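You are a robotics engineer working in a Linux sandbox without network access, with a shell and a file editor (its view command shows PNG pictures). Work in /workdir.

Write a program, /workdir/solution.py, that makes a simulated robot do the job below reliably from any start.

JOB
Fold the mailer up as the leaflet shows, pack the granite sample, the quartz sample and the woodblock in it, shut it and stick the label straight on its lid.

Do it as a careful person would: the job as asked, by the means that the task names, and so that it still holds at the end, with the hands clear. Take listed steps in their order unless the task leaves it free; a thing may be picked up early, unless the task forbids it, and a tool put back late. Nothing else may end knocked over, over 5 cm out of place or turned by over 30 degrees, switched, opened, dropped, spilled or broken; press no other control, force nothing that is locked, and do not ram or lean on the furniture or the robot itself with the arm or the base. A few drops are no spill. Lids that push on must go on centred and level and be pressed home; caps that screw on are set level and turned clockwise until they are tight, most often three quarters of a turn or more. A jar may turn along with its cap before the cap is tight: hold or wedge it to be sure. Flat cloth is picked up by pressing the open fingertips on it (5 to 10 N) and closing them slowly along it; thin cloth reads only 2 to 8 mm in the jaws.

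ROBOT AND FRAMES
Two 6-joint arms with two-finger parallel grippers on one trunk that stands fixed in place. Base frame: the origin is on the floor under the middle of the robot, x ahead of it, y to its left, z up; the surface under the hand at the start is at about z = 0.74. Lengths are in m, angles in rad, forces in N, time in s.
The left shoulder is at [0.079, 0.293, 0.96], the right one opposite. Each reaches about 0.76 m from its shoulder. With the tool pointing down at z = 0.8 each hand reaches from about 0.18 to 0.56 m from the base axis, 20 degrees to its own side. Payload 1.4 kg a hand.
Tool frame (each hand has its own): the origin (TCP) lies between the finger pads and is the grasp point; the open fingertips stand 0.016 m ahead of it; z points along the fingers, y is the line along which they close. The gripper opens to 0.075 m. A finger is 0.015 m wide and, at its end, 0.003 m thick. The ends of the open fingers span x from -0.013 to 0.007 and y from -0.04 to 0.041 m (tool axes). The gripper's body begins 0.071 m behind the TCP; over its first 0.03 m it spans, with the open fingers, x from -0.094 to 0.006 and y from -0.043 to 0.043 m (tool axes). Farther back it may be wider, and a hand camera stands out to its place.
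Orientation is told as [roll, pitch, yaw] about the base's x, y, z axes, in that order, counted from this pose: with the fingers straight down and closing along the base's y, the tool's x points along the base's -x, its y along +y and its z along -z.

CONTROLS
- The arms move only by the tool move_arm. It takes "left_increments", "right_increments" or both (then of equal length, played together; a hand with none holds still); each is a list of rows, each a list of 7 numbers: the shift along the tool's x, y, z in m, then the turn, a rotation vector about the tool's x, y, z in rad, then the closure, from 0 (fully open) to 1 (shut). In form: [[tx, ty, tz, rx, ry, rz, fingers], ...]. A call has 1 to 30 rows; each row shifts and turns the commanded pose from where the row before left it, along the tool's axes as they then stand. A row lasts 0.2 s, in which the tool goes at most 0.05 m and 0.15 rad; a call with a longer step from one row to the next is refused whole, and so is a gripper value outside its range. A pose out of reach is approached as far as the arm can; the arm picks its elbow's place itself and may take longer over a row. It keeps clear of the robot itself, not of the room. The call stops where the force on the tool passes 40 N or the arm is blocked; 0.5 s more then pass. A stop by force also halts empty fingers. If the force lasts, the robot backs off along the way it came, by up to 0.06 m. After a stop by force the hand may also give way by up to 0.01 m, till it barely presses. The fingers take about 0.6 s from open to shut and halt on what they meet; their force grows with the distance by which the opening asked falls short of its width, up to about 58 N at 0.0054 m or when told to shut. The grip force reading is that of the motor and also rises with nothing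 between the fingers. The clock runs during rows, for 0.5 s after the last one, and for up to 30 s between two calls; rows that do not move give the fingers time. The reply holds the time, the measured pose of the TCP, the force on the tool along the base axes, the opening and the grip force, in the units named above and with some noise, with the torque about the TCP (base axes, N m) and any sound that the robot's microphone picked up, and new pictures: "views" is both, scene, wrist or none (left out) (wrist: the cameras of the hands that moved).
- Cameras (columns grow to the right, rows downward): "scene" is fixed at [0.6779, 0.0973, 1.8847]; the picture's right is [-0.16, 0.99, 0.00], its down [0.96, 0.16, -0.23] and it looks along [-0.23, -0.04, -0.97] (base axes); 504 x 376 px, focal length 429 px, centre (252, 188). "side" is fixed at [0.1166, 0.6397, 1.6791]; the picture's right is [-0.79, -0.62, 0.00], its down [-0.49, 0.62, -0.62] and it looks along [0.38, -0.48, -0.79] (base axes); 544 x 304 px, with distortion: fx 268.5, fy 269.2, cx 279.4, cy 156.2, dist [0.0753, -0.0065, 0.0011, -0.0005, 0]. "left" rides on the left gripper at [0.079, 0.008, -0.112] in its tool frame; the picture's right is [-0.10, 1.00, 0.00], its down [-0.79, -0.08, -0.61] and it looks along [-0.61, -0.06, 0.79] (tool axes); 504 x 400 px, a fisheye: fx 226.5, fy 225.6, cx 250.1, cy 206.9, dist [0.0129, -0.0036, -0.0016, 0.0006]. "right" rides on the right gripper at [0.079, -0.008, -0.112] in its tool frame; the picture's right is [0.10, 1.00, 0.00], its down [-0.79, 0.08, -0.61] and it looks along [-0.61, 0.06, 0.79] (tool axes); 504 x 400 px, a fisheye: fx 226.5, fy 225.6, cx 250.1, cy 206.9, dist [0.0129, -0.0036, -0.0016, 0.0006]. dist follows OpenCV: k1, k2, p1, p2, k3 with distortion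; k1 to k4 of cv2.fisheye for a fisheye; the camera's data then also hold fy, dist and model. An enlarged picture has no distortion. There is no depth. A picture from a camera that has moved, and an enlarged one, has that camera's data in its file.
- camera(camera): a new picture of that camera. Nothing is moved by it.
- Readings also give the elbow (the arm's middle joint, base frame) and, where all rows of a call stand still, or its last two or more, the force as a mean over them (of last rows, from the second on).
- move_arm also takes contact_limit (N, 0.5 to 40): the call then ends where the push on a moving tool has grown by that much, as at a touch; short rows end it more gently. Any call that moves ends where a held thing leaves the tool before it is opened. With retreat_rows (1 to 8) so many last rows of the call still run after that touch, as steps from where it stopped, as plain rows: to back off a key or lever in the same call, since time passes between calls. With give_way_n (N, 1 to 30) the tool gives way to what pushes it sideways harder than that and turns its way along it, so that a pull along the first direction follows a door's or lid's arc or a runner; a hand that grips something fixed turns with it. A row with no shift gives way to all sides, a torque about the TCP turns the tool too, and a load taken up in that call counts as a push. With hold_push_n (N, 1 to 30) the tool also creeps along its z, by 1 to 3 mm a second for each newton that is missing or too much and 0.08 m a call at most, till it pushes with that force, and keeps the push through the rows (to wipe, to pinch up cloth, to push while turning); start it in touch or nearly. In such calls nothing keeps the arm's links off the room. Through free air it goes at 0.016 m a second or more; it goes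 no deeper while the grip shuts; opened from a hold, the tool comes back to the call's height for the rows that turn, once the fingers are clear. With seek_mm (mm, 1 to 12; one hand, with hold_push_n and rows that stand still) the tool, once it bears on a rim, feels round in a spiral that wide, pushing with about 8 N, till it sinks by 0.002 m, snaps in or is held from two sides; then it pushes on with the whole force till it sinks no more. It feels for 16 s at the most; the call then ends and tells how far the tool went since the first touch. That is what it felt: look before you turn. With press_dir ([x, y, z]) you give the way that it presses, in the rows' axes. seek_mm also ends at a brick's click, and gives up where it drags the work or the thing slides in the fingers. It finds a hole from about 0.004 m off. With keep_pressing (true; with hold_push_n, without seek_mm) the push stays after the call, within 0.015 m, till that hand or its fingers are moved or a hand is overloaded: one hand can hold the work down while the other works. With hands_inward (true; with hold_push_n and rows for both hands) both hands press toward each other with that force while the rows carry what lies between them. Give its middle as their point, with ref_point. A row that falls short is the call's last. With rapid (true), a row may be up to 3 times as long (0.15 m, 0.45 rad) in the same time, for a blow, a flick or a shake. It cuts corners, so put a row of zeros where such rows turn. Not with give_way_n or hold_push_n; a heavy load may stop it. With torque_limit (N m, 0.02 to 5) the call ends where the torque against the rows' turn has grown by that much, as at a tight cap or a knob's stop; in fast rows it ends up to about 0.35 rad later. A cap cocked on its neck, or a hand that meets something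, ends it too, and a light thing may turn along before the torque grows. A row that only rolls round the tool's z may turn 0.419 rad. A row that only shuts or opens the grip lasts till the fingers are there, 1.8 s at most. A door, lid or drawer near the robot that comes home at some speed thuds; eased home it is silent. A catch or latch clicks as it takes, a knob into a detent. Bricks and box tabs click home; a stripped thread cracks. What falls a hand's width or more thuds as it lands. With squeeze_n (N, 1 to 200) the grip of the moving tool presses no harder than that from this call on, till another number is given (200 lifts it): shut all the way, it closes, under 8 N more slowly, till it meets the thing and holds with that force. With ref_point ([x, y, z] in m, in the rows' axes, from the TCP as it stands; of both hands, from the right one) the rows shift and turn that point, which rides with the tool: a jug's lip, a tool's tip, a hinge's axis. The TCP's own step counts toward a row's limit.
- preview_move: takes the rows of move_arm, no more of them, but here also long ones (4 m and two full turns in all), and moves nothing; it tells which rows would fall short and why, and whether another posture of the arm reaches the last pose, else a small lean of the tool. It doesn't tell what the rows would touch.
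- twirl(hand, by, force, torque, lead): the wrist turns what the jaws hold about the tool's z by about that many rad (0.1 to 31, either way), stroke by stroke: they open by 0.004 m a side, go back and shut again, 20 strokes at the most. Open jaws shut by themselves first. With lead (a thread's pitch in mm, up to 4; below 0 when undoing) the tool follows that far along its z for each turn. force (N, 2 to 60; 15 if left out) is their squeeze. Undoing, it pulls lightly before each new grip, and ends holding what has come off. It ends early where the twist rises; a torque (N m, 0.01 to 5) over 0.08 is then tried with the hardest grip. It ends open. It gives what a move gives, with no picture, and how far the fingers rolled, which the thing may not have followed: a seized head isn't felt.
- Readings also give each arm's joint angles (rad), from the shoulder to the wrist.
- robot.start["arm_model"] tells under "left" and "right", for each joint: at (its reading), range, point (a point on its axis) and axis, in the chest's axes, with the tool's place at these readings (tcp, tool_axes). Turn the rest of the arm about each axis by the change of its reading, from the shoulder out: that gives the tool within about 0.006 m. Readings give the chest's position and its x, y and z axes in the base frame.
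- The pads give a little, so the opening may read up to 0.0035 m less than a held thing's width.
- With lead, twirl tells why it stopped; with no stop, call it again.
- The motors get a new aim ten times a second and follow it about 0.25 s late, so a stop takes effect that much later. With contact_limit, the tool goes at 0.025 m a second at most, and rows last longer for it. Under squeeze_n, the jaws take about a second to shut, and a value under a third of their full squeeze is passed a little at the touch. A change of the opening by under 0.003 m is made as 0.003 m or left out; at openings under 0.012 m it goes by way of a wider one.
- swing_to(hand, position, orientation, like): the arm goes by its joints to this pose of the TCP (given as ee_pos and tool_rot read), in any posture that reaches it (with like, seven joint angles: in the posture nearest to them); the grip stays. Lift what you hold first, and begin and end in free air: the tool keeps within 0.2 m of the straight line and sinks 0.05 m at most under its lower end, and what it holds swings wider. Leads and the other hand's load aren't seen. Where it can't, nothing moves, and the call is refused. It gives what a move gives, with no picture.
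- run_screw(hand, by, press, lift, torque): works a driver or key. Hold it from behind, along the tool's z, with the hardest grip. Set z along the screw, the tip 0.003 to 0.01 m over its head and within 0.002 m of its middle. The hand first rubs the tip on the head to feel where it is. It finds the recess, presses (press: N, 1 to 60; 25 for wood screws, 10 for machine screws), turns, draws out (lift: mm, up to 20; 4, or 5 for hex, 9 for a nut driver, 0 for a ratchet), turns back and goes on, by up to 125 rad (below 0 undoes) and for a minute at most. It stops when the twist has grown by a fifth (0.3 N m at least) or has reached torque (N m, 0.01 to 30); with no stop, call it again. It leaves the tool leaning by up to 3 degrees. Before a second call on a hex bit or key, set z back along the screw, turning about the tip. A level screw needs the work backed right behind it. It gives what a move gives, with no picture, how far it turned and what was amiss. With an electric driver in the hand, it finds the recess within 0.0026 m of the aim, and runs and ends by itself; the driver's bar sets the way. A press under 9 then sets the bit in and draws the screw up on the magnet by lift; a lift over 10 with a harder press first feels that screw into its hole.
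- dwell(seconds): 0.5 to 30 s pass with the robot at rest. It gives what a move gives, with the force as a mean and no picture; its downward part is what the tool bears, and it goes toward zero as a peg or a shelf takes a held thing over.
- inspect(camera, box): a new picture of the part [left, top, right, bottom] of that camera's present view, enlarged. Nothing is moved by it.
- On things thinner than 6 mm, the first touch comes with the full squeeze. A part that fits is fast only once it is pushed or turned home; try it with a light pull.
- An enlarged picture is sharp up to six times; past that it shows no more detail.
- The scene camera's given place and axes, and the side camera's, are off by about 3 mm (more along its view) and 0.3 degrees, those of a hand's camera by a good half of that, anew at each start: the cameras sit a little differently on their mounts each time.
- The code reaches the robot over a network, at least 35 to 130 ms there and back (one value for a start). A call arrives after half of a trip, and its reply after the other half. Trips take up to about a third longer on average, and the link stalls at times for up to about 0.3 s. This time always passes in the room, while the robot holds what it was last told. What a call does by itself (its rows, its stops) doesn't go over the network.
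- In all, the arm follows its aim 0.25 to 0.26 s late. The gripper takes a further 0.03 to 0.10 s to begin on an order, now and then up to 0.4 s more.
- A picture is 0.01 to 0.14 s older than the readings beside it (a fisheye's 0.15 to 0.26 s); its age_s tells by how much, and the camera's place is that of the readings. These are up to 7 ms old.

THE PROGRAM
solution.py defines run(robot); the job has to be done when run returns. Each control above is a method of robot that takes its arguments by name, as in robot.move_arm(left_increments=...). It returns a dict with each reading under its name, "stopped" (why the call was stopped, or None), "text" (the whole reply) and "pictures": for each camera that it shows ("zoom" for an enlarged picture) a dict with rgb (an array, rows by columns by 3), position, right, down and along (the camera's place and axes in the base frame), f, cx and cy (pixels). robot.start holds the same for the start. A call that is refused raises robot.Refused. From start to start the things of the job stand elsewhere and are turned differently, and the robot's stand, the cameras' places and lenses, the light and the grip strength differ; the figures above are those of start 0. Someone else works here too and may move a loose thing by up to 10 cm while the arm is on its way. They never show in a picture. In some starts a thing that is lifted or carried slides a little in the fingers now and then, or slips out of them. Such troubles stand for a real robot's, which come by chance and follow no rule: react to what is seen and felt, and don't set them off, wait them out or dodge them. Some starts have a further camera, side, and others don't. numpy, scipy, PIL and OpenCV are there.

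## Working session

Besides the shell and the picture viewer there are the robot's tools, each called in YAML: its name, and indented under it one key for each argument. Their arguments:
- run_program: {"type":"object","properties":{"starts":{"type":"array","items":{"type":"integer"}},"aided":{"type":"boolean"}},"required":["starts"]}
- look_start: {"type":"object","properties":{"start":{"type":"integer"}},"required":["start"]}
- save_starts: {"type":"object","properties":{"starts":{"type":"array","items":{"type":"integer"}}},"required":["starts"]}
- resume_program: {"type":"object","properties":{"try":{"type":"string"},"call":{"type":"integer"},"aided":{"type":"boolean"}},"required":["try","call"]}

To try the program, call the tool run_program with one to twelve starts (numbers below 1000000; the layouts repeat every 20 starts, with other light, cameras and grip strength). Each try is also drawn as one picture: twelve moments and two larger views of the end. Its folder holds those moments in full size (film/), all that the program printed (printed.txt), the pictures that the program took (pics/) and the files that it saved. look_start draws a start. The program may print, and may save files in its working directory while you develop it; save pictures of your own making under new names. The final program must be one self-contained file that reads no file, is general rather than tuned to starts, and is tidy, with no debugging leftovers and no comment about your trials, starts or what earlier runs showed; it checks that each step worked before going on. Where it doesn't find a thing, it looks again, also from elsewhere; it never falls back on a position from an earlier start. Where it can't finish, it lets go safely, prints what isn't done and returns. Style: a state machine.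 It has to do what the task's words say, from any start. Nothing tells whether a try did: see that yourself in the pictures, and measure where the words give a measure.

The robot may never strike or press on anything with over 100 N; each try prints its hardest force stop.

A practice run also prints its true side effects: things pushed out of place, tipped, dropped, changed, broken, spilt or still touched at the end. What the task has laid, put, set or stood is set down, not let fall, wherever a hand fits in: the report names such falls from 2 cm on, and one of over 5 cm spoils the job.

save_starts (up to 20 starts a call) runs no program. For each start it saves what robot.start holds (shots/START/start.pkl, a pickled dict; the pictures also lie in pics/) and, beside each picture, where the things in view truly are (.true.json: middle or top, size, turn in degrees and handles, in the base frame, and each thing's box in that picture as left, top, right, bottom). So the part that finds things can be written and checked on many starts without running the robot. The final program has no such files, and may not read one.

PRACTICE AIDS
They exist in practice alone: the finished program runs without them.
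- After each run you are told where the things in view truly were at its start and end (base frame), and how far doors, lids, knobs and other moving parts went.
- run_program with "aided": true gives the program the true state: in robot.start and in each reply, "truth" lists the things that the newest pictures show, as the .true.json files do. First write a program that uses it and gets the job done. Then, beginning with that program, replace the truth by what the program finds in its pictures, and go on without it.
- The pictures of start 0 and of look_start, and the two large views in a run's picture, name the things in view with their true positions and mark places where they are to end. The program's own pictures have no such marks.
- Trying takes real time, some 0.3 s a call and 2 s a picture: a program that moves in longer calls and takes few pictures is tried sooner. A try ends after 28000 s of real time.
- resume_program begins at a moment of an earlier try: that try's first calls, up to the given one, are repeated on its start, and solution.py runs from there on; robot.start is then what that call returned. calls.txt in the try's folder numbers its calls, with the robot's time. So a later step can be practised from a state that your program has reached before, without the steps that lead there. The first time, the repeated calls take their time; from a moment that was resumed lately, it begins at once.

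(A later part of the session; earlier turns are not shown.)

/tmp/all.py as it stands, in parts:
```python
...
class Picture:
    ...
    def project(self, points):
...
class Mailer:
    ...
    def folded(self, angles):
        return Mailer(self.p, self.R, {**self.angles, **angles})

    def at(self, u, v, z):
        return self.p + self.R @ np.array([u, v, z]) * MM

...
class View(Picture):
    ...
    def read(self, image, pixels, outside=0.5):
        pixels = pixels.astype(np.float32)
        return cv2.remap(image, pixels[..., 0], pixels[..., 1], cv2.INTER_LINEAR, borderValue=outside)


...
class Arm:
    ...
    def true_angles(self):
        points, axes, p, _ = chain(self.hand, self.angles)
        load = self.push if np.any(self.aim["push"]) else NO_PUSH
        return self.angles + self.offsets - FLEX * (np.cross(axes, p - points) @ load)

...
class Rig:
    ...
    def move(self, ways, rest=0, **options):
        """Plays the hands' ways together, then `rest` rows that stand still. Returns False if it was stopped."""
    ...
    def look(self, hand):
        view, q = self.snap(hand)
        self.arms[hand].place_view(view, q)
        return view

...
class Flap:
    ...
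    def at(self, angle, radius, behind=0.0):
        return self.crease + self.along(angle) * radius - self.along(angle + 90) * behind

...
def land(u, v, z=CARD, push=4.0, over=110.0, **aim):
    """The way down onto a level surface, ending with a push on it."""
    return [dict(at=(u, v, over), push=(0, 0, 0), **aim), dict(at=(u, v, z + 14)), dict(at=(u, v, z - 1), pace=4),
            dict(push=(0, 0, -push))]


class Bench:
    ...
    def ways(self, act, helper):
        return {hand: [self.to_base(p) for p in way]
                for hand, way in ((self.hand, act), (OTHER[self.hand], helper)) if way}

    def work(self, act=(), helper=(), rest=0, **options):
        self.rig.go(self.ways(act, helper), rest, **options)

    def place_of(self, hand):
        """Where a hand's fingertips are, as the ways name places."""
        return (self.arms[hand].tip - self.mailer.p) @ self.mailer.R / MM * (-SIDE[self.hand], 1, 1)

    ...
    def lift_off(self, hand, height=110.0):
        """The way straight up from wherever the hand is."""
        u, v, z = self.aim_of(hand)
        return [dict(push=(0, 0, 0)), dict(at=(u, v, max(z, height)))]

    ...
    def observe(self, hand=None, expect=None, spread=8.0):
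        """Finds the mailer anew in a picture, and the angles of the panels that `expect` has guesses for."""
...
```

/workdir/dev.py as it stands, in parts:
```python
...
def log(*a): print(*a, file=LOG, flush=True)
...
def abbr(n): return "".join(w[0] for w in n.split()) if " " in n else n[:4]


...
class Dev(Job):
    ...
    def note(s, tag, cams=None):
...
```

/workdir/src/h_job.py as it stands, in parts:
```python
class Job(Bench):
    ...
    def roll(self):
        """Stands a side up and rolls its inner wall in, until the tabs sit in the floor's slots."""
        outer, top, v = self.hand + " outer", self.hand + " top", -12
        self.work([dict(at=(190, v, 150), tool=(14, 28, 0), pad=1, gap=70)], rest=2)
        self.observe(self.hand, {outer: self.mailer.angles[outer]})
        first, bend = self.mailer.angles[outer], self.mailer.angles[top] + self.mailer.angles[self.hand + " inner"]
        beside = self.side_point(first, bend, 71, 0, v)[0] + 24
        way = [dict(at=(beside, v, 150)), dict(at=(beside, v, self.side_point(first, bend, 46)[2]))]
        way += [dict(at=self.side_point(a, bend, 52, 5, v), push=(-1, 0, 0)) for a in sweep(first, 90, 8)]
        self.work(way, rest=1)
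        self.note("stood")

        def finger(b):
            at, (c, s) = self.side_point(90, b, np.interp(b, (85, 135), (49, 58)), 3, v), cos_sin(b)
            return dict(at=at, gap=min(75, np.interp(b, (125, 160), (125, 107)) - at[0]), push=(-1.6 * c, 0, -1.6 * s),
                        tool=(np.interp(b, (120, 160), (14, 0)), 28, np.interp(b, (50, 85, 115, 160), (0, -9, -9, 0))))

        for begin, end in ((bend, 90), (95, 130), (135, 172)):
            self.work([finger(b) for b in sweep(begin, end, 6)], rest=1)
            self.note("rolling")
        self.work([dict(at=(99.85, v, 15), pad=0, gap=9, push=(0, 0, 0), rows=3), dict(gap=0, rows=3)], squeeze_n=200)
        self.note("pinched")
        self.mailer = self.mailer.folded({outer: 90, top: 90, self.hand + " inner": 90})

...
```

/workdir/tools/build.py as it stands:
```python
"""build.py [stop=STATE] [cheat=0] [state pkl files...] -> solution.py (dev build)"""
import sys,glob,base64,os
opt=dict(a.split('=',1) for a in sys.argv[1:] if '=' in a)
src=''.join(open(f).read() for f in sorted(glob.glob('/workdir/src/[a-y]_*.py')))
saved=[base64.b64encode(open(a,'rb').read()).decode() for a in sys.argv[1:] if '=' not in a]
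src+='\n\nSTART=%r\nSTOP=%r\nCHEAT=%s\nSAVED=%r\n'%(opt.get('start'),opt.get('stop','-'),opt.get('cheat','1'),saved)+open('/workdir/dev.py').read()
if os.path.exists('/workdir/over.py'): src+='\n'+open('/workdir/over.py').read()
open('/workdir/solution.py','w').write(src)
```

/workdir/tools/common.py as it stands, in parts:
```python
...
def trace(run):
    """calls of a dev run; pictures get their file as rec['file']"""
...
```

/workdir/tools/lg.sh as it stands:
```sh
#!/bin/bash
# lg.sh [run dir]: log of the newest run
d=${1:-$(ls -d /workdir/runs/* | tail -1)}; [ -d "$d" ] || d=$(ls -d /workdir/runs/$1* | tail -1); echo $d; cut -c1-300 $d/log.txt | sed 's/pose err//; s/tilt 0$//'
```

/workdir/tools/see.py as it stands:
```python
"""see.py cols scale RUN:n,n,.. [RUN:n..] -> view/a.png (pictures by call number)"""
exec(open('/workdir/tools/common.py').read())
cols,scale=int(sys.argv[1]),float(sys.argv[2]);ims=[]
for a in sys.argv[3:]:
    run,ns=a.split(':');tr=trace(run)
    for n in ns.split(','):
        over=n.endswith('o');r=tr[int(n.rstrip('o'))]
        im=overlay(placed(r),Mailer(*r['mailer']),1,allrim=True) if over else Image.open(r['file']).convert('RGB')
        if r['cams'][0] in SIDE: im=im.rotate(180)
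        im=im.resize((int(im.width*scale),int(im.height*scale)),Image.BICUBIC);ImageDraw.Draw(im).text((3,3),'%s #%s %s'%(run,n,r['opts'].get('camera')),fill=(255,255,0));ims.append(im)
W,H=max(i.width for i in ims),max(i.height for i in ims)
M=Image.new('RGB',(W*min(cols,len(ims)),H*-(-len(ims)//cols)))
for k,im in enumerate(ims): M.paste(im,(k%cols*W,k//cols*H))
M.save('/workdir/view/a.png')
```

```bash
cd /workdir; tools/lg.sh | sed -n '/nudged/,$p' | grep -v "^hold\|^slid" | sed 's/ [lr] \[-[56][0-9] .*| \(fr\|lf\)/ | \1/' | cut -c1-250
```

```text
nudged #161 t265 l [ 60 -70  45] d[-2  2  3] F[ 0  2 -2] w0.0/42 | fron=92 lfe=84 rfe=83 rbe=86 |  [-1.2  1.2  0.2] 0.5 
  look #164 left n=261 fron 86/85  [-1.2  0.5 -0.6] 0.4 
== sides #166 t282
  look #170 right n=247   [-1.9  0.6 -1.4] 0.4 
pried #173 t298 r [197   0  85] d[-32   4 -16] F[0 0 0] w69.7/0 l [-49   8   5] d[ 1 -2  2] F[  1   1 -20] w0.0/42 | fron=85 lfe=84 lbe=86 rfe=83 rbe=86 rt=14 ri=-2 |  [-1.9  0.6 -1.4] 0.4 
  look #175 right n=218 ro 1/-0 rt 12/14  [ 2.1 -0.  -1.5] 0.5 
caught #177 t306 r [181   5  90] d[-3 -2 -3] F[-3  2  0] w36.9/0 | fron=85 lfe=84 lbe=86 rfe=83 ro=27 rt=37 ri=11 |  [ 3.1 -0.1 -1.5] 0.5 
folded #179 t309 r [ 68   0 114] d[-4  0  3] F[-1  1 -1] w25.8/0 | fron=84 lfe=84 lbe=86 rfe=90 ro=90 rt=32 ri=8 |  [ 3.1 -0.1 -1.5] 0.5 
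  look #181 right n=391 ro 43/? rt 18/16  [ 0.5  1.8 -0.9] 0.8 
  look #186 left n=239   [ 0.9 -0.1 -1.7] 0.4 
pried #189 t328 l [197   0  85] d[-27   3 -14] F[-1  1  0] w70.1/0 | fron=84 lfe=84 lbe=86 lt=12 li=-2 rfe=83 rbe=86 ro=43 rt=16 |  [-0.1 -0.1 -1.7] 0.4 
  look #191 left n=217 lo 2/0 lt 9/12  [-2.5 -0.4 -2.1] 0.3 
caught #193 t336 l [182   4  91] d[-3 -2 -1] F[-1  0  1] w37.4/0 | fron=84 lfe=84 lo=30 lt=32 li=10 rfe=83 rbe=86 ro=43 rt=16 |  [-2.5 -0.4 -2.1] 0.3 
folded #195 t339 l [ 69   0 115] d[-2  2  2] F[-1  0 -1] w26.4/1 | fron=83 lfe=90 lo=90 lt=28 li=8 rfe=83 rbe=86 ro=43 rt=16 |  [-2.5 -0.4 -2.1] 0.3 
  look #197 left n=322 lo 44/? lt 16/13  [-0.7  2.3 -2.3] 0.1 
== back_wall #199 t345
  look #201 right n=245 rbe 86/86  [ 1.1  2.5 -0.5] 0.5 
gripped #205 t355 r [104 105  41] d[-1  1 -1] F[-1  1  0] w2.9/6 l [ 45 -15   4] d[-2 -4  2] F[  2   1 -24] w0.0/40 | fron=83 lfe=84 rfe=83 rbe=83 ro=42 rt=16 ri=1 |  [ 1.   1.5 -0.5] 0.5 
cranked #207 t358 r [108  78  58] d[ 0 -4  0] F[ 0 -6  1] w2.9/4 l [ 45 -15   4] d[-1 -1  4] F[  2   5 -24] w0.0/40 | fron=83 back=32 lfe=84 rfe=83 rbe=79 ro=42 rt=16 ri=1 |  [ 1.   1.5 -0.5] 0.5 
cranked #209 t360 r [108  51  60] d[-1 -6 -1] F[ 1 -5 -1] w2.9/5 l [ 45 -15   4] d[-1 -1  3] F[  3   5 -24] w0.0/40 | fron=83 back=55 lfe=84 rfe=83 rbe=78 ro=42 rt=16 ri=1 |  [ 1.   1.5 -0.5] 0.5 
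cranked #211 t362 r [105  31  53] d[-1 -3  0] F[ 0 -3 -1] w2.9/5 l [ 45 -15   4] d[-1 -1  4] F[  3   4 -26] w0.0/40 | fron=83 back=71 lfe=84 rfe=83 rbe=83 ro=42 rt=16 ri=1 |  [ 1.   1.5 -0.5] 0.5 
cranked #213 t364 r [101  17  41] d[ 0 -3  0] F[-1 -2 -3] w2.9/4 l [ 45 -15   4] d[-1 -2  3] F[  2   3 -25] w0.0/40 | fron=83 back=86 lfe=84 rfe=83 rbe=88 ro=42 rt=16 ri=1 |  [ 1.   1.5 -0.5] 0.5 
pressed #215 t366 r [101  17  41] d[ 0 -3 -2] F[-1  0 -9] w2.9/5 l [ 45 -15   4] d[-1 -3  2] F[  2   0 -24] w0.0/40 | fron=84 back=88 lfe=84 rfe=83 rbe=87 ro=42 rt=16 ri=1 |  [ 1.   1.5 -0.5] 0.5 
held #217 t369 r [101  17  41] d[ 0 -3 -2] F[ 0 -1 -9] w2.9/5 | fron=84 back=88 lfe=84 rfe=83 rbe=87 ro=42 rt=16 ri=1 |  [ 1.   1.5 -0.5] 0.5 
== first_side #220 t370
  look #222 left n=143 lo 42/?  [-3.5  1.6 -0.9] 0.1 
stood #224 t376 l [ 95 -12 116] d[-4  0  0] F[-1 -1  0] w69.3/0 r [-106   18   42] d[-1 -3 -3] F[ 1 -1 -9] w2.9/5 | lo=86 lt=19 li=3 rfe=83 rbe=87 ro=42 rt=16 ri=1 |  [-3.5  1.6 -1.9] 0.1 
rolling #226 t380 l [ 53 -12  68] d[-3  0  0] F[ 0  1 -2] w72.0/0 r [-106   18   42] d[ 0 -3 -2] F[  0  -1 -10] w2.9/4 | lfe=90 lbe=90 lo=90 lt=82 li=12 rfe=83 rbe=87 ro=42 rt=16 ri=1 |  [-3.5  1.6 -0.9] 0.1 
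rolling #228 t382 l [ 56 -12  35] d[-1  0 -1] F[ 0  0 -1] w65.9/1 r [-106   18   42] d[-1 -3 -3] F[ 0 -1 -7] w2.9/5 | lfe=90 lbe=90 lo=90 lt=92 li=41 rfe=82 rbe=86 ro=42 rt=16 ri=1 |  [-3.5  1.6 -0.9] 0.1 
rolling #230 t385 l [ 86 -12  14] d[-2  3  2] F[ 2 -1 -2] w20.7/1 r [-106   18   42] d[ 0 -4 -3] F[ 0  1 -9] w2.9/5 | lfe=89 lbe=90 lo=89 lt=77 li=93 rfe=82 rbe=86 ro=42 rt=16 ri=1 |  [-3.5  1.6 -0.9] 1.1 
pinched #232 t387 l [100 -12  15] d[-1  2  0] F[ 2 -1  0] w8.6/36 r [-106   18   42] d[-1 -4 -3] F[ 0  0 -9] w2.9/5 | lfe=90 lbe=90 lo=90 lt=70 li=110 rfe=82 rbe=86 ro=42 rt=16 ri=1 |  [-3.5  1.6 -0.9] 1.1 
released #235 t391 l [100 -12  15] d[-2  3  1] F[ 0 -1 -9] w8.6/36 | fron=85 back=83 lfe=90 lbe=90 lo=90 lt=70 li=110 rfe=81 ri=1 |  [-3.5  1.6 -1.9] 1.1 
== second_side #237 t392
  look #239 right n=155 back 88/83 lfe 84/90 lbe 86/90 lt 90/70 li 90/110 ro 43/?  [ 3.6  2.1 -1.8] 1.1 
stood #241 t397 r [ 93 -12 116] d[-5  1  2] F[0 0 0] w69.7/0 l [-107  -13   15] d[2 3 1] F[ 0 -1 -8] w8.6/36 | lfe=90 lbe=90 lo=90 lt=70 li=110 rfe=89 ro=86 rt=22 ri=4 |  [ 3.5  1.1 -1.8] 1.1 
rolling #243 t402 r [ 53 -12  68] d[-6  0  1] F[ 0 -1 -1] w69.7/0 l [-107  -13   15] d[3 3 1] F[-2  0 -8] w8.6/36 | lfe=90 lbe=90 lo=90 lt=70 li=110 rfe=90 rbe=90 ro=90 rt=78 ri=17 |  [ 3.5  1.1 -0.8] 1.1 
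rolling #245 t404 r [ 56 -12  35] d[-2  0  0] F[ 1  0 -1] w66.7/0 l [-107  -13   15] d[2 2 1] F[ 0  0 -8] w8.6/35 | lfe=90 lbe=90 lo=90 lt=70 li=110 rfe=90 rbe=90 ro=90 rt=87 ri=47 |  [ 3.5  1.1 -0.8] 1.1 
rolling #247 t407 r [ 86 -12  14] d[-6 -1 -1] F[ 2  2 -1] w25.3/1 l [-107  -13   15] d[3 2 1] F[-1 -1 -7] w8.6/36 | lfe=90 lbe=90 lo=90 lt=70 li=110 rfe=89 rbe=89 ro=89 rt=87 ri=78 |  [ 3.5  1.1 -1.8] 0.1 
   TEXT #248 stopped in row 3 (right hand): the held thing left the tool; the commanded pose is now the measured one
TROUBLE a move was stopped on its way
failed #249 t409 r [ 97 -11  14] d[0 0 0] F[ 0  1 -1] w9.1/6 l [-107  -13   15] d[3 4 1] F[-1  0  0] w8.6/35 | lfe=90 lbe=90 lo=90 lt=70 li=110 rfe=90 rbe=90 ro=90 rt=70 ri=110 |  [ 3.5 -0.9 -1.8] 0.1 tilt 1
```

```bash
cd /workdir; cat > over.py <<'E'
def zoom(self,hand,p,half=0.04):
    v=self.rig.look(hand);c=v.project(p);k=half*v.f[0]/np.linalg.norm(p-v.position)
    self.tap.inspect(camera=hand,box=[int(max(0,c[0]-1.26*k)),int(max(0,c[1]-k)),int(min(504,c[0]+1.26*k)),int(min(400,c[1]+k))])
    log("zoom #%d"%self.tap.n," ".join("%s=%.0f"%(abbr(n),a) for n,a in self.true_angles().items() if abs(a)>1))
Dev.zoom=zoom
def exp(self):
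    self.hand="right"
    self.work([dict(at=(60,-20,150),tool=(75,25,0),gap=60,pad=0),dict(at=(20,-10,85))],rest=2)
    self.zoom("right",self.mailer.at(-96,31,5))
    self.work(helper=[dict(push=(0,0,0),rows=2),dict(gap=16,rows=4)],rest=2)
    self.note("loose",("left",))
    self.zoom("right",self.mailer.at(-96,31,5))
    self.work(helper=[dict(gap=40,rows=5)],rest=2)
    self.note("open",("left",))
    self.zoom("right",self.mailer.at(-96,31,5))
    return None
Dev.second_side=exp
E
python tools/build.py runs/032_start2/state_237_second_side.pkl;  python tools/dry.py first_side 0.39,0.06 fron:85 back:88 lfe:85 rfe:85 lbe:85 rbe:85 lo:42 ro:42 lt:14 rt:14 2>&1| cut -c1-150 | tail -8
```

```text
   roll:1098<first_side:1106 l n=9 l:lfe=1@8 l:lo=1@8
   roll:1100<first_side:1106 l n=6 l:lfe=-6@5 l:lo=1@0
   first_side:1107 l n=2 l:lfe=-6@0 l:lo=-5@0 l:lt=-5@0 l:li=-5@0
first_side 23 s
   exp:1239 r n=22 hh=2@20 hh'=8@20 r:tuck=-1@2
   exp:1241 r n=8 hh=3@0 hh'=8@0 l:lfe=-6@0 l:lo=-5@0 l:lt=-5@0 l:li=-5@0
   exp:1244 r n=7 hh=7@0 hh'=8@0
second_side -26 s
```

resume_program:
  try: "032_start2"
  call: 237
  aided: true

```text
start 2: the program ran to its end; ended at 404 s after 12 calls; force stops 0; side effects: none; picture: runs/033_start2/film.png
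truly, at the start (base frame, m): mailer middle [0.415, 0.061, 0.741], turned -70.0 degrees; granite sample middle [0.54, 0.474, 0.749], turned 45.0 degrees; mailer inside top [0.418, 0.063, 0.743], turned -70.0 degrees; quartz sample middle [0.612, 0.324, 0.749], turned 15.0 degrees; woodblock middle [0.342, -0.261, 0.749], turned -23.0 degrees; label middle [0.596, -0.253, 0.815], turned -88.0 degrees; mailer right front ear middle [0.373, -0.088, 0.741], turned to -0.0 degrees (shut 90.0, open 0.0); mailer front wall middle [0.33, 0.031, 0.741], turned to 0.0 degrees (shut 90.0, open 0.0); mailer right outer wall middle [0.46, -0.066, 0.741], turned to -0.0 degrees (shut 90.0, open 0.0); mailer right wall top middle [0.472, -0.099, 0.741], turned to 0.0 degrees (shut 90.0, open 0.0); mailer right inner wall middle [0.484, -0.131, 0.741], turned to 0.0 degrees (shut 90.0, open 0.0); mailer right back ear middle [0.541, -0.027, 0.741], turned to 0.0 degrees (shut 90.0, open 0.0); mailer left front ear middle [0.288, 0.15, 0.741], turned to -0.0 degrees (shut 90.0, open 0.0); mailer back wall middle [0.5, 0.092, 0.741], turned to -0.0 degrees (shut 90.0, open 0.0); mailer left inner wall middle [0.345, 0.253, 0.741], turned to 0.0 degrees (shut 90.0, open 0.0); mailer left outer wall middle [0.369, 0.188, 0.741], turned to -0.0 degrees (shut 90.0, open 0.0)
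truly, at the end (base frame, m): mailer middle [0.392, 0.059, 0.741], turned -90.0 degrees; granite sample middle [0.54, 0.474, 0.749], turned 45.0 degrees; mailer inside top [0.396, 0.059, 0.743], turned -90.0 degrees; quartz sample middle [0.612, 0.324, 0.749], turned 15.0 degrees; woodblock middle [0.342, -0.261, 0.749], turned -23.0 degrees; label middle [0.596, -0.253, 0.815], turned -88.0 degrees; mailer left front ear middle [0.357, 0.159, 0.774], turned to 89.5 degrees (shut 90.0, open 0.0); mailer left outer wall middle [0.392, 0.162, 0.773], turned to 89.9 degrees (shut 90.0, open 0.0); mailer left inner wall middle [0.392, 0.155, 0.776], turned to 109.2 degrees (shut 90.0, open 0.0); mailer left wall top middle [0.392, 0.159, 0.806], turned to 69.4 degrees (shut 90.0, open 0.0); mailer left back ear middle [0.429, 0.159, 0.775], turned to 89.5 degrees (shut 90.0, open 0.0); mailer front wall middle [0.331, 0.059, 0.773], turned to 85.4 degrees (shut 90.0, open 0.0); mailer lid middle [0.466, 0.059, 0.861], turned to 0.1 degrees (shut 90.0, open 0.0); mailer back wall middle [0.455, 0.059, 0.773], turned to 82.8 degrees (shut 90.0, open 0.0); mailer right front ear middle [0.357, -0.045, 0.774], turned to 80.8 degrees (shut 90.0, open 0.0); mailer right back ear middle [0.429, -0.044, 0.775], turned to 83.6 degrees (shut 90.0, open 0.0)
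truly, parts that move: mailer right front ear turns from 90 (shut) to 0 (open) degrees: -0 at the start, -0.5 to 157.3 on the way, 80.8 at the end; mailer front wall turns from 90 (shut) to 0 (open) degrees: 0 at the start, 0 to 92.3 on the way, 85.4 at the end; mailer right outer wall turns from 90 (shut) to 0 (open) degrees: -0 at the start, -0 to 89.5 on the way, 41.9 at the end; mailer right wall top turns from 90 (shut) to 0 (open) degrees: 0 at the start, 0 to 36.8 on the way, 15.7 at the end; mailer right inner wall turns from 90 (shut) to 0 (open) degrees: 0 at the start, -1.6 to 10.6 on the way, 1.2 at the end; mailer right back ear turns from 90 (shut) to 0 (open) degrees: 0 at the start, 0 to 162.9 on the way, 83.6 at the end; mailer left front ear turns from 90 (shut) to 0 (open) degrees: -0 at the start, -0.5 to 159.1 on the way, 89.5 at the end; mailer back wall turns from 90 (shut) to 0 (open) degrees: -0 at the start, -0 to 88.3 on the way, 82.8 at the end
```

```bash
cd /workdir; tools/lg.sh
```

```text
/workdir/runs/033_start2
== second_side #237 t392
zoom #240 fron=85 back=83 lfe=90 lbe=90 lo=90 lt=70 li=110 rfe=81 rbe=84
loose #242 t400 r [ 20 -10  85] d[-3  0  0] F[0 0 0] w58.3/2 | fron=85 back=83 lfe=90 lbe=90 lo=90 lt=69 li=109 rfe=81 rbe=84 |  [-2.5  1.6 -0.9] 1.1 
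zoom #244 fron=85 back=83 lfe=90 lbe=90 lo=90 lt=69 li=109 rfe=81 rbe=84
open #246 t402 r [ 20 -10  85] d[-3  0  0] F[0 0 0] w58.0/0 | fron=85 back=83 lfe=90 lbe=90 lo=90 lt=69 li=109 rfe=81 rbe=84 |  [-2.5  1.6 -0.9] 1.1 
zoom #248 fron=85 back=83 lfe=90 lbe=90 lo=90 lt=69 li=109 rfe=81 rbe=84
```

```bash
cd /workdir; python tools/see.py 2 1.0 033_start2:247,248,246,240
```

```text
(no output)
```

View /workdir/view/a.png

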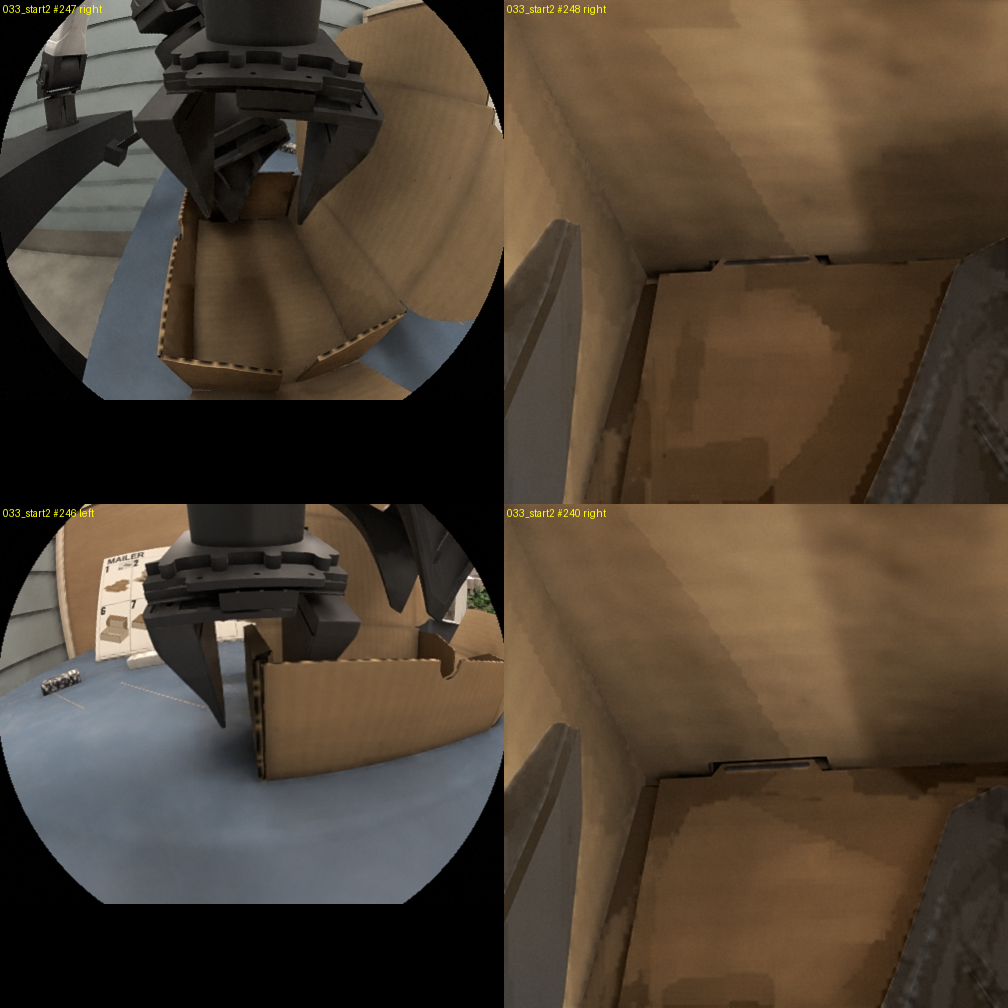

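```bash
cd /workdir; python - <<'E'
s=open('src/h_job.py').read()
a=s.index("        self.work([dict(at=(99.85, v, 15), pad=0, gap=9")
s=s[:a]+'''        self.work([dict(at=(98, v, 15), pad=0, gap=20, push=(0, 0, 0), rows=3)])
        self.rig.move(self.ways([dict(gap=0, rows=3)], None), rest=2, squeeze_n=25)
        self.note("pinched")
        self.work([dict(gap=30, rows=3), dict(at=(99, -35, 90))])
        self.mailer = self.mailer.folded({outer: 90, top: 70, self.hand + " inner": 110})
        self.seat()

    def seat(self):
        """Presses a rolled side's top, which drives its tabs home."""
        self.work([dict(at=(98, 0, 90), tool=(80, 6, 0), gap=30, pad=0)], rest=2)
        self.observe(self.hand)
        self.work(land(98, 0, 68, 6, 85), rest=2)
        self.note("press 6")
        for force in (12, 20):
            self.work([dict(push=(0, 0, -force), rows=2)], rest=3)
            self.note("press")
        self.mailer = self.mailer.folded({self.hand + " top": 90, self.hand + " inner": 90})

    def first_side(self):
        self.hand = "left"
        self.roll()
        self.work([dict(push=(0, 0, -12))], [dict(push=(0, 0, 0), rows=2)])
        self.work(helper=[dict(gap=34, rows=3), dict(at=(-99.8, -30, 150))])
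        self.note("released", ("right", "side"))
        return "second_side"

    def second_side(self):
        self.hand = "right"
        self.roll()
        self.work(self.lift_off("right"), self.lift_off("left"), rest=2)
        self.note("let go", ("left", "right", "side", "scene"))
        return None
'''
open('src/h_job.py','w').write(s)
E
rm over.py; python tools/build.py runs/032_start2/state_220_first_side.pkl;  python tools/dry.py back_wall 0.39,0.11 0.39,-0.03 fron:85 lfe:85 rfe:85 lbe:85 rbe:85 lo:42 ro:42 lt:14 rt:14 2>&1| cut -c1-150 | grep -v back_wall:
```

```text
-- 0.39,0.11
back_wall 26 s
   roll:1089<first_side:1120 l n=13 l:li=2@4
   roll:1098<first_side:1120 l n=9 l:lfe=1@6 l:lo=1@8
   roll:1100<first_side:1120 l n=3 l:lfe=1@0 l:lo=1@0
   roll:1101<first_side:1120 l n=5 l:lfe=-7@2 l:lo=2@0
   roll:1103<first_side:1120 l n=6 l:lfe=-3@0 l:lo=-1@2
   seat:1109<roll:1105 l n=14 l:lid=-4@8 l:tuck=-4@8
   seat:1111<roll:1105 l n=9 l:lid=-0@0 l:tuck=-17@6 l:lt=-1@6 l:li=-1@6 l:lo=0@6
   seat:1114<roll:1105 l n=5 l:lid=0@0 l:tuck=-17@0 l:lo=0@0 l:lt=-1@0 l:li=-1@0
   seat:1114<roll:1105 l n=5 l:lid=0@0 l:tuck=-17@0 l:lo=0@0 l:lt=-1@0 l:li=-1@0
   first_side:1121 l n=2 l:lid=0@0 l:tuck=-17@0 l:lo=0@0 l:lt=0@0 l:li=1@0 r:rbe=-4@0
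   first_side:1122 l n=7 r:rbe=1@0
first_side 32 s
   roll:1089<second_side:1128 r n=13 r:ri=2@4
   roll:1098<second_side:1128 r n=9 r:rfe=1@8 r:ro=1@8
   roll:1100<second_side:1128 r n=3 r:rfe=1@0 r:ro=1@0
   roll:1101<second_side:1128 r n=5 r:rfe=-7@2 r:ro=2@0
   roll:1103<second_side:1128 r n=6 r:rfe=-3@0 r:ro=-1@2
   seat:1109<roll:1105 r n=14 hh'=12@12 r:lid=-4@8 r:tuck=-4@8
   seat:1111<roll:1105 r n=9 hh'=9@6 r:lid=-0@0 r:tuck=-12@6 r:rt=-1@6 r:ri=-1@6 r:ro=0@6
   seat:1114<roll:1105 r n=5 hh'=9@0 r:lid=0@0 r:tuck=-12@0 r:ro=0@0 r:rt=-1@0 r:ri=-1@0
   seat:1114<roll:1105 r n=5 hh'=9@0 r:lid=0@0 r:tuck=-12@0 r:ro=0@0 r:rt=-1@0 r:ri=-1@0
   second_side:1129 r n=8 hh=9@6 hh'=9@0 r:lid=-0@4 r:tuck=-12@0 r:ro=0@0 r:rt=0@0 r:ri=1@0 l:lid=-0@2 l:tuck=-17@0 l:lo=0@0 l:lt=0@0 l:li=1@0
second_side 31 s
-- 0.39,-0.03
back_wall 26 s
   roll:1089<first_side:1120 l n=13 l:li=2@4
   roll:1098<first_side:1120 l n=9 l:lfe=1@6 l:lo=1@8
   roll:1100<first_side:1120 l n=3 l:lfe=1@0 l:lo=1@0
   roll:1101<first_side:1120 l n=5 l:lfe=-7@2 l:lo=2@0
   roll:1103<first_side:1120 l n=6 l:lfe=-3@0 l:lo=-1@2
   seat:1109<roll:1105 l n=14 l:lid=-4@8 l:tuck=-4@8
   seat:1111<roll:1105 l n=9 l:lid=-0@0 l:tuck=-15@6 l:lt=-1@6 l:li=-1@6 l:lo=0@6
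   seat:1114<roll:1105 l n=5 l:lid=0@0 l:tuck=-15@0 l:lo=0@0 l:lt=-1@0 l:li=-1@0
   seat:1114<roll:1105 l n=5 l:lid=0@0 l:tuck=-15@0 l:lo=0@0 l:lt=-1@0 l:li=-1@0
   first_side:1121 l n=2 l:lid=0@0 l:tuck=-15@0 l:lo=0@0 l:lt=0@0 l:li=1@0 r:rbe=-4@0
   first_side:1122 l n=7 r:rbe=1@0
first_side 32 s
   roll:1089<second_side:1128 r n=13 r:ri=2@4
   roll:1098<second_side:1128 r n=9 r:rfe=1@6 r:ro=1@8
   roll:1100<second_side:1128 r n=3 r:rfe=1@0 r:ro=1@0
   roll:1101<second_side:1128 r n=5 r:rfe=-7@2 r:ro=2@0
   roll:1103<second_side:1128 r n=6 r:rfe=-3@0 r:ro=-1@2
   seat:1109<roll:1105 r n=14 hh'=10@12 r:lid=-4@8 r:tuck=-4@8
   seat:1111<roll:1105 r n=9 hh=15@6 hh'=7@6 r:lid=-0@0 r:tuck=-16@6 r:rt=-1@6 r:ri=-1@6 r:ro=0@6
   seat:1114<roll:1105 r n=5 hh=14@2 hh'=7@0 r:lid=0@0 r:tuck=-16@0 r:ro=0@0 r:rt=-1@0 r:ri=-1@0
   seat:1114<roll:1105 r n=5 hh'=7@0 r:lid=0@0 r:tuck=-16@0 r:ro=0@0 r:rt=-1@0 r:ri=-1@0
   second_side:1129 r n=8 hh=7@6 hh'=7@0 r:lid=-0@4 r:tuck=-16@0 r:ro=0@0 r:rt=0@0 r:ri=1@0 l:lid=-0@2 l:tuck=-15@0 l:lo=0@0 l:lt=0@0 l:li=1@0
second_side 31 s
```

```bash
cd /workdir; python - <<'E'
s=open('src/h_job.py').read()
s=s.replace('''        self.work([dict(gap=30, rows=3), dict(at=(99, -35, 90))])
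''','''        u = self.place_of(self.hand)[0]
        self.work([dict(gap=30, rows=3), dict(at=(u, -20, 88))])
''').replace("        self.seat()\n","        self.seat(u - 1.5)\n").replace("def seat(self):","def seat(self, u):")
s=s.replace('''        self.work([dict(at=(98, 0, 90), tool=(80, 6, 0), gap=30, pad=0)], rest=2)
        self.observe(self.hand)
        self.work(land(98, 0, 68, 6, 85), rest=2)
''','''        self.work(land(u - 3, -8, 70, 6, 88, tool=(25, 20, 0), gap=0), rest=2)
''')
open('src/h_job.py','w').write(s)
E
python tools/build.py runs/032_start2/state_220_first_side.pkl;  python tools/dry.py back_wall 0.39,0.11 0.39,-0.03 fron:85 lfe:85 rfe:85 lbe:85 rbe:85 lo:42 ro:42 lt:14 rt:14 2>&1| cut -c1-150 | grep "lid\|tuck\|hh\|body\| m[lr]"
```

```text
   back_wall:1076 r n=11 hh'=13@4 l:lid=-3@0 l:tuck=3@0
   seat:1110<roll:1106 l n=12 l:lid=-3@4 l:tuck=-2@4 l:lw=-1@8 l:lo=2@8 l:lt=-1@8 l:li=-1@8
   seat:1113<roll:1106 l n=5 l:lid=-3@0 l:tuck=0@0 l:lo=2@0 l:lt=-1@0 l:li=-1@0 l:lw=-1@0
   seat:1113<roll:1106 l n=5 l:lid=-3@0 l:tuck=0@0 l:lo=2@0 l:lt=-1@0 l:li=-1@0 l:lw=-1@0
   first_side:1120 l n=2 l:lid=-3@0 l:tuck=0@0 l:lo=2@0 l:lt=0@0 l:li=0@0 l:lw=-1@0 r:rbe=-4@0
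   seat:1110<roll:1106 r n=12 r:lid=-3@4 r:tuck=-2@4 r:rw=-1@8 r:ro=2@8 r:rt=-1@8 r:ri=-1@8
   seat:1113<roll:1106 r n=5 r:lid=-3@0 r:tuck=0@0 r:ro=2@0 r:rt=-1@0 r:ri=-1@0 r:rw=-1@0
   seat:1113<roll:1106 r n=5 r:lid=-3@0 r:tuck=0@0 r:ro=2@0 r:rt=-1@0 r:ri=-1@0 r:rw=-1@0
   second_side:1128 r n=8 r:lid=-3@0 r:tuck=-3@6 r:ro=2@0 r:rt=0@0 r:ri=0@0 r:rw=-1@0 l:lid=-3@0 l:tuck=-3@4 l:lo=2@0 l:lt=0@0 l:li=0@0 l:lw=-1@0
   back_wall:1076 r n=11 hh'=13@4 l:lid=-3@0
   seat:1110<roll:1106 l n=12 l:lid=-3@4 l:tuck=-2@4 l:lw=-1@8 l:lo=2@8 l:lt=-1@8 l:li=-1@8
   seat:1113<roll:1106 l n=5 l:lid=-3@0 l:tuck=0@0 l:lo=2@0 l:lt=-1@0 l:li=-1@0 l:lw=-1@0
   seat:1113<roll:1106 l n=5 l:lid=-3@0 l:tuck=0@0 l:lo=2@0 l:lt=-1@0 l:li=-1@0 l:lw=-1@0
   first_side:1120 l n=2 l:lid=-3@0 l:tuck=0@0 l:lo=2@0 l:lt=0@0 l:li=0@0 l:lw=-1@0 r:rbe=-4@0
   seat:1110<roll:1106 r n=12 r:lid=-3@4 r:tuck=-2@4 r:rw=-1@8 r:ro=2@8 r:rt=-1@8 r:ri=-1@8
   seat:1113<roll:1106 r n=5 r:lid=-3@0 r:tuck=0@0 r:ro=2@0 r:rt=-1@0 r:ri=-1@0 r:rw=-1@0
   seat:1113<roll:1106 r n=5 r:lid=-3@0 r:tuck=0@0 r:ro=2@0 r:rt=-1@0 r:ri=-1@0 r:rw=-1@0
   second_side:1128 r n=8 r:lid=-3@0 r:tuck=-3@6 r:ro=2@0 r:rt=0@0 r:ri=0@0 r:rw=-1@0 l:lid=-3@0 l:tuck=-3@4 l:lo=2@0 l:lt=0@0 l:li=0@0 l:lw=-1@0
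```

```bash
cd /workdir; sed -i 's/land(u - 3, -8, 70, 6, 88, tool=(25, 20, 0), gap=0)/land(u - 1, -14, 71, 6, 88, tool=(12, 32, 0), gap=0)/' src/h_job.py
python tools/build.py runs/032_start2/state_220_first_side.pkl;  python tools/dry.py back_wall 0.39,0.11 0.39,-0.03 fron:85 lfe:85 rfe:85 lbe:85 rbe:85 lo:42 ro:42 lt:14 rt:14 2>&1| cut -c1-150 | grep "lid\|tuck\|hh\|body\| m[lr]"
```

```text
   back_wall:1076 r n=11 hh'=13@4 l:lid=-3@0 l:tuck=3@0
   seat:1113<roll:1106 l n=5 bodyl=18@2 l:lo=2@0 l:lt=-1@0 l:li=-1@0
   back_wall:1076 r n=11 hh'=13@4 l:lid=-3@0
   seat:1113<roll:1106 r n=5 bodyr=24@2 r:ro=2@0 r:rt=-1@0 r:ri=-1@0
```

resume_program:
  try: "032_start2"
  call: 220
  aided: true

```text
start 2: the program ran to its end; ended at 385 s after 12 calls; force stops 0; side effects: sample box right back ear is still touched; sample box left side is still touched; sample box left inner is still touched; picture: runs/034_start2/film.png
truly, at the start (base frame, m): mailer middle [0.415, 0.061, 0.741], turned -70.0 degrees; granite sample middle [0.54, 0.474, 0.749], turned 45.0 degrees; mailer inside top [0.418, 0.063, 0.743], turned -70.0 degrees; quartz sample middle [0.612, 0.324, 0.749], turned 15.0 degrees; woodblock middle [0.342, -0.261, 0.749], turned -23.0 degrees; label middle [0.596, -0.253, 0.815], turned -88.0 degrees; mailer right front ear middle [0.373, -0.088, 0.741], turned to -0.0 degrees (shut 90.0, open 0.0); mailer front wall middle [0.33, 0.031, 0.741], turned to 0.0 degrees (shut 90.0, open 0.0); mailer right outer wall middle [0.46, -0.066, 0.741], turned to -0.0 degrees (shut 90.0, open 0.0); mailer right wall top middle [0.472, -0.099, 0.741], turned to 0.0 degrees (shut 90.0, open 0.0); mailer right inner wall middle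 [0.484, -0.131, 0.741], turned to 0.0 degrees (shut 90.0, open 0.0); mailer right back ear middle [0.541, -0.027, 0.741], turned to 0.0 degrees (shut 90.0, open 0.0); mailer left front ear middle [0.288, 0.15, 0.741], turned to -0.0 degrees (shut 90.0, open 0.0); mailer back wall middle [0.5, 0.092, 0.741], turned to -0.0 degrees (shut 90.0, open 0.0); mailer left inner wall middle [0.345, 0.253, 0.741], turned to 0.0 degrees (shut 90.0, open 0.0); mailer left outer wall middle [0.369, 0.188, 0.741], turned to -0.0 degrees (shut 90.0, open 0.0)
truly, at the end (base frame, m): mailer middle [0.394, 0.061, 0.742], turned -90.0 degrees; granite sample middle [0.54, 0.474, 0.749], turned 45.0 degrees; mailer inside top [0.398, 0.061, 0.743], turned -90.0 degrees; quartz sample middle [0.612, 0.324, 0.749], turned 15.0 degrees; woodblock middle [0.342, -0.261, 0.749], turned -23.0 degrees; label middle [0.596, -0.253, 0.815], turned -88.0 degrees; mailer left front ear middle [0.358, 0.161, 0.774], turned to 89.4 degrees (shut 90.0, open 0.0); mailer left inner wall middle [0.394, 0.153, 0.776], turned to 95.1 degrees (shut 90.0, open 0.0); mailer left outer wall middle [0.394, 0.165, 0.774], turned to 89.1 degrees (shut 90.0, open 0.0); mailer right back ear middle [0.431, -0.04, 0.775], turned to 86.4 degrees (shut 90.0, open 0.0); mailer right outer wall middle [0.394, -0.065, 0.763], turned to 42.0 degrees (shut 90.0, open 0.0); mailer left wall top middle [0.394, 0.162, 0.806], turned to 74.1 degrees (shut 90.0, open 0.0); mailer right front ear middle [0.358, -0.042, 0.774], turned to 82.1 degrees (shut 90.0, open 0.0); mailer right wall top middle [0.394, -0.091, 0.787], turned to 15.7 degrees (shut 90.0, open 0.0); mailer left back ear middle [0.43, 0.162, 0.775],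 turned to 89.4 degrees (shut 90.0, open 0.0); mailer right inner wall middle [0.394, -0.108, 0.816], turned to 1.2 degrees (shut 90.0, open 0.0)
truly, parts that move: mailer right front ear turns from 90 (shut) to 0 (open) degrees: -0 at the start, -0.5 to 157.3 on the way, 82.1 at the end; mailer front wall turns from 90 (shut) to 0 (open) degrees: 0 at the start, 0 to 92.3 on the way, 83.9 at the end; mailer right outer wall turns from 90 (shut) to 0 (open) degrees: -0 at the start, -0 to 89.5 on the way, 42 at the end; mailer right wall top turns from 90 (shut) to 0 (open) degrees: 0 at the start, 0 to 36.8 on the way, 15.7 at the end; mailer right inner wall turns from 90 (shut) to 0 (open) degrees: 0 at the start, -1.6 to 10.6 on the way, 1.2 at the end; mailer right back ear turns from 90 (shut) to 0 (open) degrees: 0 at the start, 0 to 162.9 on the way, 86.4 at the end; mailer left front ear turns from 90 (shut) to 0 (open) degrees: -0 at the start, -0.5 to 159.1 on the way, 89.4 at the end; mailer back wall turns from 90 (shut) to 0 (open) degrees: -0 at the start, -0 to 88.3 on the way, 88.2 at the end
FAILED in first_side a move was stopped on its way
```

```bash
cd /workdir; tools/lg.sh
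```

```text
/workdir/runs/034_start2
== first_side #220 t370
  look #222 left n=144 lo 42/?  [-3.9  1.2 -0.7] -0.0 
stood #224 t376 l [ 95 -12 116] d[-3  0  0] F[-2  0  0] w69.3/0 r [-106   18   42] d[-1 -4 -3] F[ 1  0 -9] w2.9/5 | lo=86 lt=19 li=4 rfe=83 rbe=87 ro=42 rt=16 ri=1 |  [-3.9  1.2 -1.7] -0.0 
rolling #226 t380 l [ 53 -12  68] d[-4  1  0] F[ 0  0 -2] w71.8/1 r [-106   18   42] d[ 0 -3 -2] F[ 0 -1 -9] w2.9/5 | lfe=90 lbe=90 lo=90 lt=82 li=12 rfe=83 rbe=87 ro=42 rt=16 ri=1 |  [-3.9  1.2 -0.7] -0.0 
rolling #228 t382 l [ 56 -12  35] d[-2  1  0] F[ 2  0 -2] w65.9/0 r [-106   18   42] d[-1 -3 -3] F[ 1 -1 -8] w2.9/5 | lfe=89 lbe=90 lo=89 lt=92 li=41 rfe=82 rbe=86 ro=42 rt=16 ri=1 |  [-3.9  1.2 -0.7] -0.0 
   TEXT #229 stopped in row 9 (left hand): the held thing left the tool; the commanded pose is now the measured one
TROUBLE a move was stopped on its way
failed #230 t385 l [ 86 -11  14] d[0 0 0] F[1 0 0] w20.5/1 r [-106   18   42] d[2 1 0] F[ 0 -1  0] w2.9/5 | lfe=89 lbe=89 lo=89 lt=74 li=95 rfe=82 rbe=86 ro=42 rt=16 ri=1 |  [-0.9 -0.9 -1.7] 1.0 
```

```bash
cd /workdir; tail -2 runs/031_start2/log.txt | cut -c1-200; grep -h "TEXT" runs/0*/log.txt | sed 's/#[0-9]*//; s/[0-9.]\+/N/g' | sort | uniq -c | sort -rn | cut -c1-220 | head -20; python - <<'E'
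exec(open('/workdir/tools/common.py').read())
tr=trace('034_start2');print(tr[229]['text'][:300]);print(tr[229]['stopped']);print([k for k in tr[229]])
E
```

```text
TROUBLE a move was stopped on its way
failed #161 t264 l [ 29 -97  58] d[0 0 0] F[-1  1  0] w0.0/38 r [-60  24   5] d[ 1 -3  3] F[  1   1 -21] w0.0/44 | fron=78 lfe=85 rfe=84 rbe=86 | pose err [-0.6  1.  -0.1] 0.5 tilt 0
     43 TEXT stops so far: N, the hardest at N N
     26    TEXT  stops so far: N, the hardest at N N
      7 TEXT right hand out of reach, approached as far as the arm can: row N (row N: the arm would meet the other arm; short by N m and N rad)
      7    TEXT  stopped in row N (left hand): the force on the tool passed its limit at N N (the readings are from after the stop); the commanded pose is now the measured one
      3 TEXT stopped in row N (right hand): the force on the tool passed its limit at N N (the readings are from after the stop); the commanded pose is now the measured one
      3 TEXT left hand out of reach, approached as far as the arm can: row N (row N: the arm would meet the robot's body; short by N m and N rad)
      2 TEXT left hand out of reach, approached as far as the arm can: row N (row N: the arm would meet the other arm; short by N m and N rad)
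      1 TEXT stopped in row N (left hand): the force on the tool passed its limit at N N (the readings are from after the stop); the commanded pose is now the measured one
      1 TEXT right hand out of reach, approached as far as the arm can: row N (row N: the arm would meet the robot's body; short by N m and N rad)
      1    TEXT  stopped in row N (right hand): the held thing left the tool; the commanded pose is now the measured one
      1    TEXT  stopped in row N (right hand): the force on the tool passed its limit at N N (the readings are from after the stop); the commanded pose is now the measured one
      1    TEXT  stopped in row N (left hand): the held thing left the tool; the commanded pose is now the measured one
      1    TEXT  left hand out of reach, approached as far as the arm can: row N (row N: the arm would meet the robot's body; short by N m and N rad)
t: 385.1
left_ee_pos: [0.3735, 0.1568, 0.7661]
left_tool_rot: [0.024, -0.487, -0.007]
left_wrist_force: [-0.2, -0.7, 0.5]
left_ft_torque: [-0.05, 0.01, -0.01]
left_width: 0.0205
left_finger_force: 1.0
left_joint angles: [0.492, 0.419, 0.0, 2.309, -0.014, 1.813, 0.438]
left_elbow: [0.1719, 0.2401, 1.
stopped in row 9 (left hand): the held thing left the tool; the commanded pose is now the measured one
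['stopped', 'text', 't', 'left_ee_pos', 'left_tool_rot', 'left_wrist_force', 'left_ft_torque', 'left_width', 'left_finger_force', 'left_joint angles', 'left_elbow', 'right_ee_pos', 'right_tool_rot', 'right_wrist_force', 'right_ft_torque', 'right_width', 'right_finger_force', 'right_joint angles', 'right_elbow', "left joints allow a turn about the tool's z of", 'chest position', 'chest axes', 'stopped in row 9 (left hand)', 'truth', 'n', 'call', 'opts', 'cams', 'mailer', 'hand', 'scene_error', 'arms']
```

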